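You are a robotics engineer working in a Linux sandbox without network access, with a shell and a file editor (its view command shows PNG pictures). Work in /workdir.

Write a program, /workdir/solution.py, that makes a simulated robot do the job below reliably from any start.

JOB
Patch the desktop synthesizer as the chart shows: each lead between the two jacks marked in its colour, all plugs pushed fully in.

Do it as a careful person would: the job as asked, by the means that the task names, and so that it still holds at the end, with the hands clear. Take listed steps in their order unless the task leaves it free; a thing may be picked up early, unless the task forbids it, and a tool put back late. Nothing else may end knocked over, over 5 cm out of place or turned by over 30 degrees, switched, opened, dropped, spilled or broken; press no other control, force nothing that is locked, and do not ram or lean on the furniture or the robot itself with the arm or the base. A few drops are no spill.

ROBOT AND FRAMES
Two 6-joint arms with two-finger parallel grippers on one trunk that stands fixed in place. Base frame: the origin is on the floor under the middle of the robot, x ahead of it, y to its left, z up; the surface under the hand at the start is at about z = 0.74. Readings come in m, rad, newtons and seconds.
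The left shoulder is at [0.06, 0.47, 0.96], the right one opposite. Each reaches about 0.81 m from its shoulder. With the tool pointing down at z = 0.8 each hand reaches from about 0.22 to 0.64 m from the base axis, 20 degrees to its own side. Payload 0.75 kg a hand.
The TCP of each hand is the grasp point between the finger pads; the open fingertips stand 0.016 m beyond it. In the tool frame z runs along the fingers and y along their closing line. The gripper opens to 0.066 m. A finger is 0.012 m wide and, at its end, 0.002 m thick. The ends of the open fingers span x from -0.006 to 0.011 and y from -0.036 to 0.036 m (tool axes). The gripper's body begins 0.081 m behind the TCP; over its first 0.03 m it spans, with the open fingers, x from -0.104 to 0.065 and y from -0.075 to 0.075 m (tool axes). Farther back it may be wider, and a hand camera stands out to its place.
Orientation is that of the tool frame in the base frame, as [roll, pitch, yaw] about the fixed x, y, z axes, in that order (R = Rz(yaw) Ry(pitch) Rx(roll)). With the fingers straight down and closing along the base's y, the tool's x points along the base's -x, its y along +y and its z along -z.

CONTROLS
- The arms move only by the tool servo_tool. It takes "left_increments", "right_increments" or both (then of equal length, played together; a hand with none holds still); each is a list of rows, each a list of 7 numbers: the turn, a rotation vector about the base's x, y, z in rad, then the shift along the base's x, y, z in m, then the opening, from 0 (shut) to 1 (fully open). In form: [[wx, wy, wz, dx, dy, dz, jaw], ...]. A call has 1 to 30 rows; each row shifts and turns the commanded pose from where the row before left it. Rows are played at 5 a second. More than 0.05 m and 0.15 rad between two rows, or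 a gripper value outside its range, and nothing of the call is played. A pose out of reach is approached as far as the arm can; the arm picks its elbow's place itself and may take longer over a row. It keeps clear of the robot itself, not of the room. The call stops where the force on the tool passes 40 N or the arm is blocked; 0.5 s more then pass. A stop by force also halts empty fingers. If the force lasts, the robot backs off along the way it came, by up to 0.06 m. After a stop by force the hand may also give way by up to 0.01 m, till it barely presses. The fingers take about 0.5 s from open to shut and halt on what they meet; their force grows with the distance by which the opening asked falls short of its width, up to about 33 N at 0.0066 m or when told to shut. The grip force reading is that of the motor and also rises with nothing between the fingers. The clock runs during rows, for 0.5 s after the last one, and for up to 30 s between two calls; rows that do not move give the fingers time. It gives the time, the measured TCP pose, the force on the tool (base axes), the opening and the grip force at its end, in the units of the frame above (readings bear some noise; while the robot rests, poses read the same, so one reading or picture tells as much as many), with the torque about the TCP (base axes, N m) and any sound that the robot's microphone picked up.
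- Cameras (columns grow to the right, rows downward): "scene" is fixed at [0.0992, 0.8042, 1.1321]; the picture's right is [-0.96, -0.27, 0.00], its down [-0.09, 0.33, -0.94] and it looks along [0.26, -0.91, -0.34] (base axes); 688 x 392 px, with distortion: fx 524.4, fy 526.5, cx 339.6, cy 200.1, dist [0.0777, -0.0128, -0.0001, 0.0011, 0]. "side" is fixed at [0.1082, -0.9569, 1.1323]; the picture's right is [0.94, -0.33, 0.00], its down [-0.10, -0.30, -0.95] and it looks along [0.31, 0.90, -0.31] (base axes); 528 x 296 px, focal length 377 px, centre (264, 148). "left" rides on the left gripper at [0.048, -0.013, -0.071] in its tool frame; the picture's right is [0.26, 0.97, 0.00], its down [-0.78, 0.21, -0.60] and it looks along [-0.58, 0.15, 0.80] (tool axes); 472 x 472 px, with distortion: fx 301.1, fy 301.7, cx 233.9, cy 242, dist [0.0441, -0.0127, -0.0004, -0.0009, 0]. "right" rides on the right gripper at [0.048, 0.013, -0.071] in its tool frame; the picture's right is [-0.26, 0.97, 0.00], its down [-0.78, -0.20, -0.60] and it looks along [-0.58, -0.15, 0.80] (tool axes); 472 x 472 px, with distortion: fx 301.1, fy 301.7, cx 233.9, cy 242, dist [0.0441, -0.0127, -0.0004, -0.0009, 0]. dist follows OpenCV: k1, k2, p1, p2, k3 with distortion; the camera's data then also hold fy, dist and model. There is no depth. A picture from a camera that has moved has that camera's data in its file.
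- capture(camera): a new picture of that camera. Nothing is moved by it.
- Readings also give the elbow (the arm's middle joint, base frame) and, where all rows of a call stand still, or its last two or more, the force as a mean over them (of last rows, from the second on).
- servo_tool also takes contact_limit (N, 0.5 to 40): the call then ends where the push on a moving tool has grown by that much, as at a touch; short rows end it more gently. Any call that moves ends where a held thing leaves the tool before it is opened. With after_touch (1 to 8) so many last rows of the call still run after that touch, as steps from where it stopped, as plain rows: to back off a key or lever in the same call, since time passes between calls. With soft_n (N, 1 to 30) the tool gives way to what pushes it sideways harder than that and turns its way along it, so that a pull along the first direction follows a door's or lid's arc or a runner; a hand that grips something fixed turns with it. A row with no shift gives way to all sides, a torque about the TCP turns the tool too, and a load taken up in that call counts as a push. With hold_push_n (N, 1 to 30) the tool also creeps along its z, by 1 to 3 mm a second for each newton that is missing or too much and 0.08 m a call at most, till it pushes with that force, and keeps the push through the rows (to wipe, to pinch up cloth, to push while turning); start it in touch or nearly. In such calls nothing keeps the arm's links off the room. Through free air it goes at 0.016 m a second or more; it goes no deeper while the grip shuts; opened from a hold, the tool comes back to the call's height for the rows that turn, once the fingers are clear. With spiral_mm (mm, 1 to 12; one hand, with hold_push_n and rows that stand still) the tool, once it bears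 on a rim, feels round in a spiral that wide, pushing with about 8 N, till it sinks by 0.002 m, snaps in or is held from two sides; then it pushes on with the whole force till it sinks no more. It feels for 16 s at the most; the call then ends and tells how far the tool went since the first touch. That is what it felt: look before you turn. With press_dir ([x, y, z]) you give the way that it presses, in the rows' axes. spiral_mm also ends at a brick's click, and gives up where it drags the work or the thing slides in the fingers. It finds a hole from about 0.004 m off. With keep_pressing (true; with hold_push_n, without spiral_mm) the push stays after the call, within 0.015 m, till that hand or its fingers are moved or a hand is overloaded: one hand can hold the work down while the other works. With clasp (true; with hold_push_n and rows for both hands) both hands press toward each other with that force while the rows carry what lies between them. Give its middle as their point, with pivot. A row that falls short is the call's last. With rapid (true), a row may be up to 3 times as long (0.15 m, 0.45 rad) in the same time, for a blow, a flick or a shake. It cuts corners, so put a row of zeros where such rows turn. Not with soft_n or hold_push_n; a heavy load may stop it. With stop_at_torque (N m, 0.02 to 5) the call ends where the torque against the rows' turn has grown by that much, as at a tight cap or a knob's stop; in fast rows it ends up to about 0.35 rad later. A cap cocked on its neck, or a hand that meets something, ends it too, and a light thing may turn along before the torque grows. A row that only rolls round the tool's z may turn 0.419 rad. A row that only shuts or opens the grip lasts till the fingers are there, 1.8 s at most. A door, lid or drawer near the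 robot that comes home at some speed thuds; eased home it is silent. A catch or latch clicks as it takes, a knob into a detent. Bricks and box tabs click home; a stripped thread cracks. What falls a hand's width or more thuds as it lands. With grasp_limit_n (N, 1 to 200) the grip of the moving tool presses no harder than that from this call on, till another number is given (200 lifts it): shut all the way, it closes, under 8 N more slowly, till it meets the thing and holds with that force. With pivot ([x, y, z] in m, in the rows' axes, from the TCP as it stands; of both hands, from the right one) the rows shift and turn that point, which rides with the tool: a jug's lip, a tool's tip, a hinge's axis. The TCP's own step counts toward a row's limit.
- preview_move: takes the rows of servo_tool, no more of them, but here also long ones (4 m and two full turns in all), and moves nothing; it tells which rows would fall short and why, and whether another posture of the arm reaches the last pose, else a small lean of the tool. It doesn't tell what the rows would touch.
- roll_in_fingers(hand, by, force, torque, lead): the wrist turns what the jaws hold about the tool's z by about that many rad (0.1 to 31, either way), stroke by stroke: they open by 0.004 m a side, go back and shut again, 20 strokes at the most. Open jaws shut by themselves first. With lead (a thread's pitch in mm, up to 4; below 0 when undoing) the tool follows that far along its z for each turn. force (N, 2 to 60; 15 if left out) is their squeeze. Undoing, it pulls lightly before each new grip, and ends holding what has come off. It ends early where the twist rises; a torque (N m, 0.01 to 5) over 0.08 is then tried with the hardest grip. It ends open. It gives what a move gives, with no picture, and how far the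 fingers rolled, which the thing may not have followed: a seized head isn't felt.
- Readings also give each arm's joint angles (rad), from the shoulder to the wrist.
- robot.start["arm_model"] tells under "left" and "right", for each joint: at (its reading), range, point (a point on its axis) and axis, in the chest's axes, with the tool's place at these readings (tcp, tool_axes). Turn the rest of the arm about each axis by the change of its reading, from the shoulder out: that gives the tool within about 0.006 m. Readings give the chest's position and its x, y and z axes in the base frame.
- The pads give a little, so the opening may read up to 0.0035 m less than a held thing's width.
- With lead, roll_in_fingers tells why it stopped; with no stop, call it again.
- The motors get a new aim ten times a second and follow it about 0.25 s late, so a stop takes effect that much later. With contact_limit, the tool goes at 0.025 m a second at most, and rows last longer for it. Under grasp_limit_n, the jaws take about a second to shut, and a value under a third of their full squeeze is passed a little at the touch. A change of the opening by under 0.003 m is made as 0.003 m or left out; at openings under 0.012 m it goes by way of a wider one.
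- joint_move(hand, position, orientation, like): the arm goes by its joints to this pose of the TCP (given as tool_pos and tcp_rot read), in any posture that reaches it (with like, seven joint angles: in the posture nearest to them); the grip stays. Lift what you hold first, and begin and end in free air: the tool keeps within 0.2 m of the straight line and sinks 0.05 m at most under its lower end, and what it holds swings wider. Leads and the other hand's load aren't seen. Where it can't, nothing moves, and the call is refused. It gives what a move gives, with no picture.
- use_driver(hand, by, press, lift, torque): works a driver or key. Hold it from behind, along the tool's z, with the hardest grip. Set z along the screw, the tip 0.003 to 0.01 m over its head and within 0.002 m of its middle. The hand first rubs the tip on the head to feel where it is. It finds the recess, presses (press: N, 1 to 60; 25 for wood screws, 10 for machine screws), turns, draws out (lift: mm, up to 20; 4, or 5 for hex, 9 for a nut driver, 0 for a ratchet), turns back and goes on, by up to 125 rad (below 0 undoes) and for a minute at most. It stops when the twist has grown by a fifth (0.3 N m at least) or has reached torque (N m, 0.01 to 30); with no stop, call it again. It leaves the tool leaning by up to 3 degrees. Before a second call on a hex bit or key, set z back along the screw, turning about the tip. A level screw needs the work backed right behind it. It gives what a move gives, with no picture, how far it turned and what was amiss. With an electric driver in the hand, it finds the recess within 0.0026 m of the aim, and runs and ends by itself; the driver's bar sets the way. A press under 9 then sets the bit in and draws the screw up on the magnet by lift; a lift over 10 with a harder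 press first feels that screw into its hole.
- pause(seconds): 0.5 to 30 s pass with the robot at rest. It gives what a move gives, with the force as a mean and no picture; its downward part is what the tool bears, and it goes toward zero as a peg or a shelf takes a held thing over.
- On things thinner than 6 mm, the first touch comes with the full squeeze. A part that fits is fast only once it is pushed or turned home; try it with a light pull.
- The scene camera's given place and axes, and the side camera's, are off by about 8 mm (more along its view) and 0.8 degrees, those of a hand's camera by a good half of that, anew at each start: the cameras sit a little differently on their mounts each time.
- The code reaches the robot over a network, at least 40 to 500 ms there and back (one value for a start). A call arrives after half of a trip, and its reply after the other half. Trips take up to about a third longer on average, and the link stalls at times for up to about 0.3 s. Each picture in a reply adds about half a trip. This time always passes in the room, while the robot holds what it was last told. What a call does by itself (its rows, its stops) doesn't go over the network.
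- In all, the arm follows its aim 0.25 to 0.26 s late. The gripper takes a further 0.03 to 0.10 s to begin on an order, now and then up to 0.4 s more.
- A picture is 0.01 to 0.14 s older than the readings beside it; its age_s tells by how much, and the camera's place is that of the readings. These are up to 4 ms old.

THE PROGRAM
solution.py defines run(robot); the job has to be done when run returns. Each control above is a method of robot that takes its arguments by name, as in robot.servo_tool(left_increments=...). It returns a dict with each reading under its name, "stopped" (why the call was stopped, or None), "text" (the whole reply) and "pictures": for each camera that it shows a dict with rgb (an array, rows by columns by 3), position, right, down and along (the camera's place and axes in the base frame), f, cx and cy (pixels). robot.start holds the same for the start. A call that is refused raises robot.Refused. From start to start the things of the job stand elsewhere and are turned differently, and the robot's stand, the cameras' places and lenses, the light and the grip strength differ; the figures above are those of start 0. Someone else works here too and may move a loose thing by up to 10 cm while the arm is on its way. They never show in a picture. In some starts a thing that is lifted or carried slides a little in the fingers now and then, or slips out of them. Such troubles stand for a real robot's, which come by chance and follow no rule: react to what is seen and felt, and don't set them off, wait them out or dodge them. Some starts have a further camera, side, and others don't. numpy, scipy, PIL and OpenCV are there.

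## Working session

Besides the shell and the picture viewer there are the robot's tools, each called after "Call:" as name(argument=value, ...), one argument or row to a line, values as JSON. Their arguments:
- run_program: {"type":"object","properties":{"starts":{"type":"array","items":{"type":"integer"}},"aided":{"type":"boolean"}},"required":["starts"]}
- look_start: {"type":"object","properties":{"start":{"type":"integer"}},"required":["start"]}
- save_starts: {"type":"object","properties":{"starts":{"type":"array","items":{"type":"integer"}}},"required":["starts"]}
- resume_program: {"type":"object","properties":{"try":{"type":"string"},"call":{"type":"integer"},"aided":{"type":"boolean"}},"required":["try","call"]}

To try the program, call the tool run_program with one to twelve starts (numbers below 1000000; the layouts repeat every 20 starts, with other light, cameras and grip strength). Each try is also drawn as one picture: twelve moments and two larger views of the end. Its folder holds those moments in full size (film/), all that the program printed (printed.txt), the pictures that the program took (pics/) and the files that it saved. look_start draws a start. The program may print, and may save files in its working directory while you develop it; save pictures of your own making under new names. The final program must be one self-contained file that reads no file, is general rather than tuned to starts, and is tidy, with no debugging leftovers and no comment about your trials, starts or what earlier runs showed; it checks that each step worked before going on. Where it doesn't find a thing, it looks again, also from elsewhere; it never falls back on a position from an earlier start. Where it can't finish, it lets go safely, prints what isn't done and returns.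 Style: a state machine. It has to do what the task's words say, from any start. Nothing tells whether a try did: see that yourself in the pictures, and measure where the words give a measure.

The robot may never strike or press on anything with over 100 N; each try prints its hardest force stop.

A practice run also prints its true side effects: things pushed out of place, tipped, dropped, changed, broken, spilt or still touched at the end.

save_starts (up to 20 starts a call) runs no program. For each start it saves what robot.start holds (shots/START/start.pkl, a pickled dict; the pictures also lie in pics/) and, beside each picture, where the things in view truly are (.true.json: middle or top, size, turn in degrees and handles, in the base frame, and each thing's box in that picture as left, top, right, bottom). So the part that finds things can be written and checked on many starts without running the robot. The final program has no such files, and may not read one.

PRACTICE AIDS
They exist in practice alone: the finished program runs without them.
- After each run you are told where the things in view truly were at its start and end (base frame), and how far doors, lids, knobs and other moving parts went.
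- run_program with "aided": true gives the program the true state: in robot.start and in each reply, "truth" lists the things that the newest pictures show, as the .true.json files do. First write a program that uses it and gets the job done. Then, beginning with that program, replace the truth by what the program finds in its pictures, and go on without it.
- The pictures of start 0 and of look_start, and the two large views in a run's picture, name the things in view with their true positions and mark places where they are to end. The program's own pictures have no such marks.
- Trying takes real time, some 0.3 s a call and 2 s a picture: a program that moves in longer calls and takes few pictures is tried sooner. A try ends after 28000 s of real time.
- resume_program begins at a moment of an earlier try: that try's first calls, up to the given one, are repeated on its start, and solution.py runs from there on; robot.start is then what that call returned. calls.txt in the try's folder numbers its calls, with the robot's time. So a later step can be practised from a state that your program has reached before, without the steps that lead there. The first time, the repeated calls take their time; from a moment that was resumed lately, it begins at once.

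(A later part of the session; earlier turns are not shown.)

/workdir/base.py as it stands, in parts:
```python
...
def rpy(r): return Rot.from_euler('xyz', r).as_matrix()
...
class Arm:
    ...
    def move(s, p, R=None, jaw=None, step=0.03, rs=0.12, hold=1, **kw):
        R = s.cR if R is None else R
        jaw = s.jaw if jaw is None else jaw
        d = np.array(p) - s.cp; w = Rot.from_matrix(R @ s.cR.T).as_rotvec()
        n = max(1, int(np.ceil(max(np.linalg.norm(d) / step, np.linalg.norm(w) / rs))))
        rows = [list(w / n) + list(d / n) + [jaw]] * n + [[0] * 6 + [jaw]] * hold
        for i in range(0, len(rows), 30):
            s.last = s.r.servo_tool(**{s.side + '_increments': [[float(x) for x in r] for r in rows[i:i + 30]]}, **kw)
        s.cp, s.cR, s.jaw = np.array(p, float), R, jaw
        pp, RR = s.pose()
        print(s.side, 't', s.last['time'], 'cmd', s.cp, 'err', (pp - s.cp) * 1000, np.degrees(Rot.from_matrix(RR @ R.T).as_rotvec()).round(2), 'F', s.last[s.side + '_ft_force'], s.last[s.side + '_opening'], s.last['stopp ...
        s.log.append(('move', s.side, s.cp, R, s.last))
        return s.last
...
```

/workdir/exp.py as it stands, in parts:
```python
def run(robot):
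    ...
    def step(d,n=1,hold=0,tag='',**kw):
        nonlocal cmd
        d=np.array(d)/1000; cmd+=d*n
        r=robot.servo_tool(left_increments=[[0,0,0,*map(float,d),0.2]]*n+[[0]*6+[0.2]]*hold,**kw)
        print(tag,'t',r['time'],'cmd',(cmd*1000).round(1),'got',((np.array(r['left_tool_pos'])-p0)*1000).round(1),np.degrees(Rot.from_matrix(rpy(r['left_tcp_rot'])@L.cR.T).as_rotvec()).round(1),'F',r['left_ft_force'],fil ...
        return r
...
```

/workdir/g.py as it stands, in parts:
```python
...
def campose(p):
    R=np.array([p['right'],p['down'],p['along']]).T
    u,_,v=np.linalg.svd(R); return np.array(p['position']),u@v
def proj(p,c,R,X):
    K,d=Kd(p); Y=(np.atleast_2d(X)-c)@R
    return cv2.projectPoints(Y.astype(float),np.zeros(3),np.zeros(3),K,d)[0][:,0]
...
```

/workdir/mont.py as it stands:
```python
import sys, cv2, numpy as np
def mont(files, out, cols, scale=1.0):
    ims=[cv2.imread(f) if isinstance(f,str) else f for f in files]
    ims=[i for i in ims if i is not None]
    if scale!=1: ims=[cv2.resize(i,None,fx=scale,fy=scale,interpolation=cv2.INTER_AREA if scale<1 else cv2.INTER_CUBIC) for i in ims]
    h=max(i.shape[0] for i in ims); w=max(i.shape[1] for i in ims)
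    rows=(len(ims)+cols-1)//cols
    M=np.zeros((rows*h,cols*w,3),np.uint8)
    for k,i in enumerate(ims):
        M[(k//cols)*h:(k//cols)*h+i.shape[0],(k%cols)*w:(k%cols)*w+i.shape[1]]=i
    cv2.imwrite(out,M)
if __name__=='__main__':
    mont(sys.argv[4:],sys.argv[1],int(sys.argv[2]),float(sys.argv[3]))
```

```bash
cd /workdir; cat runs/004_start1/out.txt
```

```text
still t 6.9 cmd [0. 0. 0.] got [-1.   6.5 -2.8] [ 0.4  0.3 -0.2] F [-4.0, 6.1, 1.5]
still t 8.0 cmd [0. 0. 0.] got [-0.8  6.5 -2.5] [ 0.4  0.3 -0.2] F [-2.6, 6.0, 2.2]
still t 9.1 cmd [0. 0. 0.] got [-0.7  6.3 -2.4] [ 0.4  0.4 -0.1] F [-3.0, 5.2, 1.9]
pause [-0.5  5.5 -2.5]
pause [-0.4  5.1 -2.5]
 t 16.1 cmd [ 0.  0. -2.] got [-0.8  4.6 -2.4] [ 0.1  0.2 -0.1] F [-1.9, 3.5, 2.9]
 t 17.3 cmd [ 0.  0. -4.] got [-0.4  4.7 -4.7] [ 0.3  0.2 -0.1] F [-2.5, 4.1, 2.0]
 t 18.5 cmd [ 0.  0. -6.] got [-0.4  4.2 -6.3] [ 0.2  0.2 -0.2] F [-2.3, 3.2, 1.7]
 t 19.6 cmd [ 0.  0. -8.] got [ 0.   3.7 -7.1] [-0.   0.1 -0.1] F [-1.2, 2.7, 2.5]
 t 20.8 cmd [  0.   0. -10.] got [-0.1  3.9 -9.2] [ 0.   0.  -0.1] F [-1.5, 2.6, 2.4]
 t 21.9 cmd [  0.   0. -12.] got [ -0.1   3.8 -11.4] [0.  0.1 0. ] F [-1.0, 2.1, 3.0]
 t 23.0 cmd [  0.   0. -14.] got [ -0.2   3.4 -13.3] [ 0.   0.1 -0.1] F [-1.4, 1.3, 3.5]
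 t 24.2 cmd [  0.   0. -12.] got [ -0.2   3.3 -13.7] [ 0.   0.1 -0.1] F [-1.5, 2.8, 1.7]
 t 25.4 cmd [  0.   0. -10.] got [ -0.8   3.8 -14.3] [ 0.3  0.3 -0.3] F [0.2, 1.6, 1.0]
 t 26.5 cmd [ 0.  0. -8.] got [ -1.1   3.9 -14.7] [ 0.4  0.4 -0.3] F [-0.3, 0.0, 0.3]
 t 27.6 cmd [ 0.  0. -6.] got [ -1.4   4.  -14.8] [ 0.5  0.5 -0.3] F [1.0, -1.6, -2.0]
 t 28.8 cmd [ 0.  0. -4.] got [ -2.1   4.3 -15.9] [ 0.8  0.7 -0.4] F [1.2, 0.0, -2.7]
 t 29.8 cmd [ 0.  0. -2.] got [ -2.4   4.7 -16.1] [ 1.   0.8 -0.5] F [1.6, -1.8, -4.5]
 t 31.0 cmd [0. 0. 0.] got [ -2.4   5.2 -16. ] [ 1.2  0.9 -0.4] F [2.5, -3.8, -4.3]
 t 32.1 cmd [2. 0. 0.] got [ -2.4   4.9 -15.5] [ 1.3  1.  -0.6] F [-0.1, 1.0, -3.0]
 t 33.3 cmd [4. 0. 0.] got [ -0.9   4.7 -13.9] [ 1.2  0.9 -0.5] F [-1.4, 1.7, -3.3]
 t 34.5 cmd [6. 0. 0.] got [  1.6   5.2 -12.2] [ 1.1  0.7 -0.4] F [-1.7, 3.7, -2.6]
 t 35.5 cmd [8. 0. 0.] got [  4.2   5.9 -10.8] [ 1.2  0.6 -0.3] F [-1.9, 3.2, -1.4]
 t 36.8 cmd [10.  0.  0.] got [ 5.9  5.4 -9.5] [ 1.   0.6 -0.4] F [-2.8, 3.1, -0.7]
 t 37.9 cmd [12.  0.  0.] got [ 8.6  4.1 -6.5] [ 0.7  0.4 -0.3] F [-3.4, 4.7, 0.9]
 t 39.0 cmd [14.  0.  0.] got [10.3  4.9 -5.5] [ 0.6  0.3 -0.3] F [-3.3, 5.3, 1.0]
 t 40.1 cmd [12.  0.  0.] got [10.6  4.3 -5. ] [ 0.5  0.5 -0.2] F [-1.8, 2.1, 0.5]
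 t 41.2 cmd [10.  0.  0.] got [ 9.8  3.  -4.5] [ 0.2  0.3 -0.2] F [1.5, -2.2, -0.5]
 t 42.4 cmd [8. 0. 0.] got [ 8.6  2.2 -4.6] [ 0.2  0.3 -0.2] F [2.3, -4.7, -0.9]
 t 43.6 cmd [6. 0. 0.] got [ 5.5  2.7 -7.5] [ 0.4  0.5 -0.4] F [4.0, -5.3, -2.7]
 t 44.8 cmd [4. 0. 0.] got [ 4.   2.1 -7.7] [ 0.4  0.5 -0.4] F [3.6, -4.7, -2.3]
 t 45.8 cmd [2. 0. 0.] got [  1.4   2.8 -10. ] [ 0.6  0.7 -0.3] F [4.8, -7.4, -2.4]
 t 47.0 cmd [0. 0. 0.] got [ -0.4   2.8 -10.8] [ 0.6  0.7 -0.3] F [4.4, -6.8, -2.5]
 t 48.0 cmd [0. 2. 0.] got [ -1.4   4.4 -13. ] [ 0.9  0.8 -0.4] F [5.6, -8.1, -2.8]
 t 49.2 cmd [0. 4. 0.] got [ -2.5   6.9 -14.3] [ 1.2  0.7 -0.5] F [4.6, -9.0, -4.4]
 t 50.4 cmd [0. 6. 0.] got [ -2.5   8.7 -14.2] [ 1.2  0.7 -0.3] F [3.8, -8.5, -5.2]
 t 51.5 cmd [0. 8. 0.] got [ -3.3  10.4 -13.7] [ 1.1  0.7 -0.4] F [4.7, -9.3, -3.5]
 t 52.6 cmd [ 0. 10.  0.] got [ -2.9  12.6 -13.7] [ 1.1  0.7 -0.4] F [5.2, -8.8, -4.8]
 t 53.7 cmd [ 0. 12.  0.] got [ -2.5  14.8 -13.7] [ 1.2  0.7 -0.3] F [5.2, -8.2, -4.3]
 t 54.8 cmd [ 0. 14.  0.] got [ -2.3  16.8 -13.4] [ 1.2  0.7 -0.3] F [4.1, -9.2, -3.9]
 t 56.0 cmd [ 0. 12.  0.] got [ -2.2  16.9 -13.2] [ 1.2  0.7 -0.3] F [1.3, -2.2, -3.1]
 t 57.0 cmd [ 0. 10.  0.] got [ -2.2  16.5 -12.5] [ 1.   0.8 -0.3] F [-1.6, 3.4, -2.1]
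 t 58.1 cmd [0. 8. 0.] got [ -1.7  14.7 -10.4] [ 0.8  0.7 -0.2] F [-1.5, 4.9, -2.1]
 t 59.2 cmd [0. 6. 0.] got [-1.9 11.8 -7.5] [ 0.7  0.6 -0.3] F [-1.9, 4.6, -0.7]
 t 60.4 cmd [0. 4. 0.] got [-1.1  9.7 -4.8] [ 0.4  0.5 -0.3] F [-3.2, 6.2, 0.2]
 t 61.5 cmd [0. 2. 0.] got [-1.4  6.8 -2.2] [ 0.2  0.3 -0.3] F [-3.3, 6.8, 1.7]
 t 62.6 cmd [0. 0. 0.] got [-2.   4.5 -2.7] [ 0.2  0.3 -0.4] F [-3.8, 7.3, 1.8]
 t 63.9 cmd [ 0.  0. 40.] got [-2.8  6.  21.4] [ 1.6  1.  -0.6] F [1.2, 0.5, -5.4]
 t 65.3 cmd [0. 0. 0.] got [-0.1  1.9  3.3] [-0.4 -0.1 -0.2] F [0.1, -1.6, 2.5]
 t 66.4 cmd [0. 0. 0.] got [-0.1  1.9  2.9] [-0.2 -0.  -0.3] F [0.1, -1.2, 2.5]
 t 67.7 cmd [ 0.  0. 40.] got [-3.   6.  20.9] [ 1.6  1.  -0.5] F [0.9, 0.2, -5.0]
 t 69.0 cmd [0. 0. 0.] got [0.1 2.  3.5] [-0.4 -0.1 -0.1] F [0.5, -0.7, 3.2]
 t 70.1 cmd [0. 0. 0.] got [0.  2.  3.2] [-0.2 -0.1 -0.2] F [0.0, -1.5, 2.3]
 t 71.5 cmd [ 0.  0. 40.] got [-2.5  5.1 20.8] [ 1.6  1.  -0.5] F [1.1, -0.4, -4.5]
 t 76.4 cmd [0. 0. 0.] got [0.3 1.6 3. ] [-0.3 -0.1 -0.2] F [0.4, -1.8, 3.0]
 t 77.5 cmd [0. 0. 0.] got [0.2 1.7 2.7] [-0.2 -0.  -0.3] F [0.9, -1.1, 3.4]
 t 78.6 cmd [0. 0. 0.] got [0.2 1.7 2.1] [-0.2  0.  -0.3] F [0.3, 0.0, 3.7]
every row is in reach
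{'stopped': None, 'text': "left hand would fall short: row 1 (row 1: the arm would meet the robot's body; short by 0.065 m and 0.0 rad; no clear posture reaches the last pose from here)", 'left hand would fall short': "row 1 (row 1: the arm would meet the robot's body; short by 0.065 m and 0.0 rad; no clear posture reaches the last pose from here)", 'pictures': {}}
```

```bash
cd /workdir; python3 - <<'E'
import cv2,numpy as np
from mont import mont
d='runs/002_start1/pics/'
def up(f,x,y,w,h,k):
    a=cv2.imread(f)[y:y+h,x:x+w]; a=(255*(a/255.)**0.7).astype(np.uint8)
    return cv2.resize(a,None,fx=k,fy=k,interpolation=cv2.INTER_CUBIC)
mont([up(d+'027_left.png',130,160,220,160,4),up(d+'021_left.png',130,160,220,160,4),up('shots/2/pics/000_right.png',80,130,330,240,8/3),up('shots/3/pics/000_right.png',0,0,220,160,4)],'v/a.png',2,1)
E
```

```text
(no output)
```

View /workdir/v/a.png

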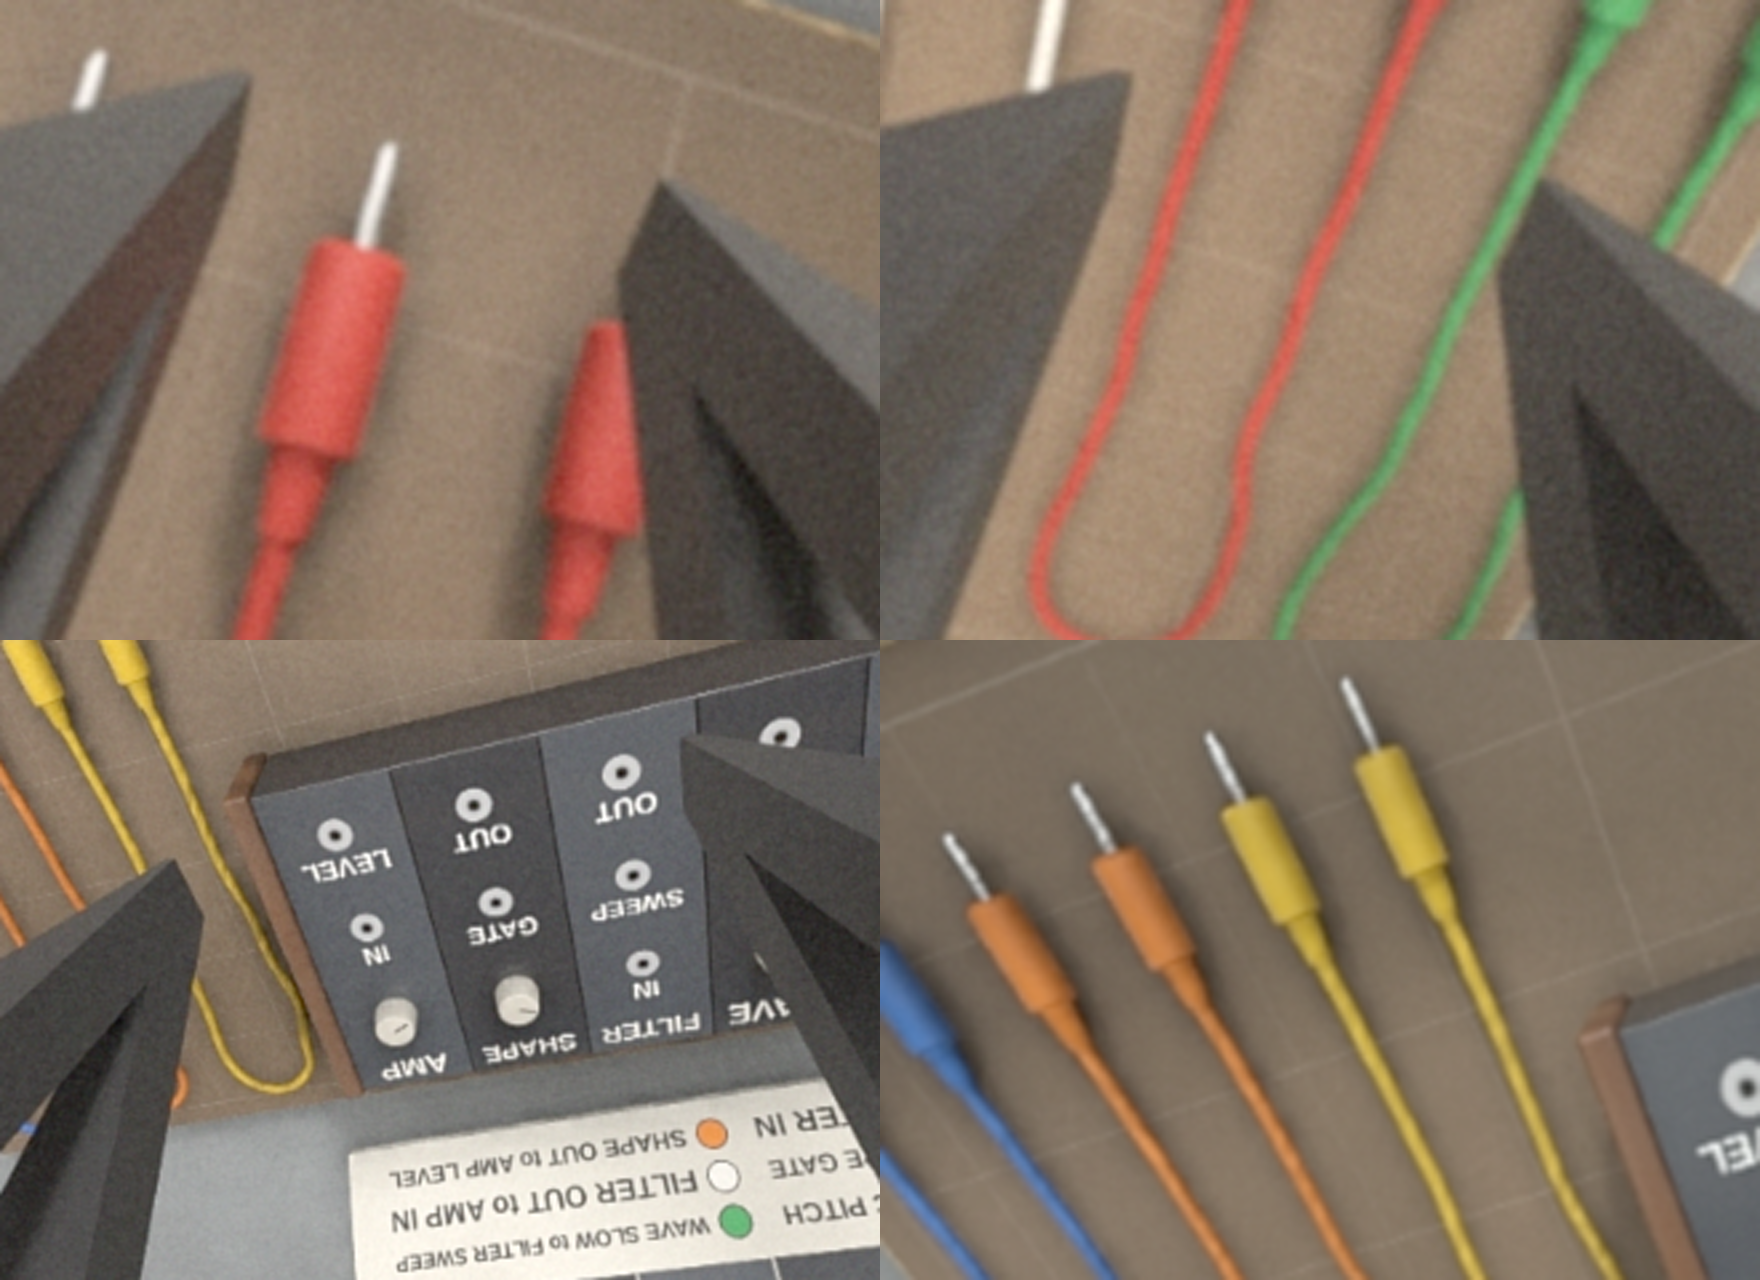

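```bash
cd /workdir; cat > t6.py <<'E'
from g import *
from scipy.ndimage import map_coordinates
import scipy.sparse as sp
def edges(m,g):
    xa,xb,t,a1,b1,s=m; P=[];T=[];I=[]
    for sg in (-1,1):
        A=np.array([xa,sg*(g+t),.016]); d=np.array([a1,sg*b1,-1])
        for u in np.linspace(.003,.028,9): P.append(A+u*d); T.append(d); I.append([-1,0,0])
        for u in np.linspace(.2,.8,5): P.append([xa+(xb-xa)*u,sg*g,.016]); T.append([1,0,0]); I.append([0,sg,-1])
        d=np.array([-s,0,-1])
        for u in np.linspace(.003,.035,9): P.append(np.array([xb,sg*g,.016])+u*d); T.append(d); I.append([0,sg,0])
    return np.array(P),np.array(T,float),np.array(I,float)
V=[]
def add(p,r,side,key):
    c,R=campose(p); P=np.array(r[side+'_tool_pos']); Rt=rpy(r[side+'_tcp_rot'])
    V.append(dict(p=p,c=Rt.T@(c-P),R=Rt.T@R,g=r[side+'_opening']/2,key=key,G=cv2.GaussianBlur(np.log(p['rgb'].astype(np.float32).mean(2)+15),(0,0),1.0)))
for s in range(20):
    d=pickle.load(open(f'shots/{s}/start.pkl','rb'))
    for side in ('left','right'): add(d['pictures'][side],d,side,len(V))
print(np.array([v['c'] for v in V[:8]]), [ (v['p']['f'],v['p']['rgb'].shape) for v in V[::2]])
def pr(v,mt,X): return proj(v['p'],v['c']+mt[:3],Rot.from_rotvec(mt[3:]).as_matrix()@v['R'],X)
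def geo(v,mt,m):
    P,T,I=edges(m,v['g']); u=pr(v,mt,P); t=pr(v,mt,P+T*1e-4)-u; t/=np.linalg.norm(t,axis=1)[:,None]
    n=np.c_[t[:,1],-t[:,0]]; n*=-np.sign(((pr(v,mt,P+I*1e-4)-u)*n).sum(1))[:,None]; return u,n
def samp(G,u): return map_coordinates(G,[u[...,1],u[...,0]],order=1,mode='nearest')
m=np.array([.009,-.003,.002,.2,.5,.25]); M=np.zeros((len(V),6))
for it in range(5):
    obs=[]
    for v,mt in zip(V,M):
        u,n=geo(v,mt,m)
        if it<3:
            gr=np.mgrid[-30:31,-30:31].reshape(2,-1).T
            for h in (slice(0,23),slice(23,46)):
                q=u[h][None]+gr[:,None]; sc=np.clip(samp(v['G'],q+2*n[h])-samp(v['G'],q-2*n[h]),-.1,.3).sum(1); u[h]+=gr[sc.argmax()]
        L=[10,8,5,4,3][it]; k=np.arange(-L,L+.1,.25); q=u[:,None]+k[None,:,None]*n[:,None]
        E=np.exp(v['G']); d=samp(E,q+n[:,None])-samp(E,q-n[:,None]); j=d.argmax(1)
        obs.append((u+k[j][:,None]*n,n,(d.max(1)>10)*1.))
    def res(x):
        P=[edges(x[:6],v['g'])[0] for v in V[:1]][0]
        return np.concatenate([np.r_[((pr(v,mt,P)-o[0])*o[1]).sum(1)*o[2],mt/np.r_[[.003]*3,[.006]*3]] for v,mt,o in zip(V,x[6:].reshape(-1,6),obs)])
    S=sp.hstack([np.ones((52*len(V),6)),sp.kron(sp.eye(len(V)),np.ones((52,6)))])
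    r=least_squares(res,np.r_[m,M.ravel()],loss='soft_l1',jac_sparsity=S,x_scale='jac',max_nfev=25); m=r.x[:6]; M=r.x[6:].reshape(-1,6)
    print(m,np.median(abs(r.fun)),M.mean(0)*1000,M.std(0)*1000)
print((M[:,:3]*1000).round(1)[:8]); print(M[::2].mean(0)*1000,M[1::2].mean(0)*1000)
ims=[]
for v,mt in list(zip(V,M))[:8]:
    im=cv2.resize(v['p']['rgb'][110:330,60:410,::-1],None,fx=1.3,fy=1.3)
    for q in geo(v,mt,m)[0]: cv2.circle(im,tuple(np.round((q-[60,110]+.5)*1.3-.5).astype(int)),1,(0,0,255),-1)
    ims.append(im)
from mont import mont; mont(ims,'v/a.png',4)
E
time python3 t6.py
```

```text
[[ 0.0485 -0.0126 -0.0702]
 [ 0.0481  0.0127 -0.0704]
 [ 0.048  -0.0123 -0.0697]
 [ 0.0478  0.0126 -0.0704]
 [ 0.0484 -0.0124 -0.0701]
 [ 0.048   0.013  -0.0707]
 [ 0.0476 -0.0128 -0.0694]
 [ 0.0481  0.0122 -0.0702]] [(301.1, (472, 472, 3)), (301.1, (472, 472, 3)), (301.1, (472, 472, 3)), (301.1, (472, 472, 3)), (301.1, (472, 472, 3)), (301.1, (472, 472, 3)), (301.1, (472, 472, 3)), (301.1, (472, 472, 3)), (301.1, (472, 472, 3)), (301.1, (472, 472, 3)), (301.1, (472, 472, 3)), (301.1, (472, 472, 3)), (301.1, (472, 472, 3)), (301.1, (472, 472, 3)), (301.1, (472, 472, 3)), (301.1, (472, 472, 3)), (301.1, (472, 472, 3)), (301.1, (472, 472, 3)), (301.1, (472, 472, 3)), (301.1, (472, 472, 3))]
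[ 0.0082 -0.0013  0.0028  0.183   0.6035  0.1877] 0.5724581294256308 [ 0.3143  0.358  -1.6518 -0.4348  2.3349 -1.9003] [ 3.4029  2.1208  5.8485 18.3547  7.6968 27.9623]
[ 0.0063 -0.0016  0.0093  0.2894  0.1754  0.1784] 0.39056492529582 [ 0.2353  0.0956 -1.8035 -0.0249 -0.9411 -4.632 ] [ 3.8667  4.2028  5.814  16.4974  6.442  49.2038]
[ 0.0068 -0.0022  0.0058  0.2842  0.1653  0.1704] 0.2833440478797685 [-0.0023 -0.0863 -2.4507  0.5439 -1.1177 -2.7758] [ 3.7438  5.527   8.6518 21.958   7.7605 50.0079]
[ 0.0067 -0.0022  0.0062  0.3041  0.1     0.1711] 0.27331478107765994 [ 0.2104  0.3525 -2.4396  2.7936 -1.6455  1.2623] [ 4.169   4.6333  8.4152 21.6266  8.1186 43.9364]
[ 0.0071 -0.0022  0.0047  0.2898  0.143   0.1726] 0.24458966272796 [ 0.1674  0.3664 -2.5599  2.5045 -1.0262  1.3494] [ 4.1756  4.199   8.6114 24.6343  7.3688 41.6676]
[[-4.3  3.5  4.3]
 [-5.1 -3.6  2. ]
 [ 0.2  0.2 -0.2]
 [-0.6 -7.7  5.3]
 [-2.3  2.5 -2.7]
 [ 5.3 -1.8 -6.2]
 [-8.5  3.6  4.7]
 [ 0.1 -1.2 -3.2]]
[ 0.8548  1.9497 -4.6834 22.5929  0.1861  7.8877] [ -0.52    -1.2169  -0.4364 -17.5838  -2.2385  -5.189 ]
real	0m5.861s
user	0m5.728s
sys	0m0.187s
```

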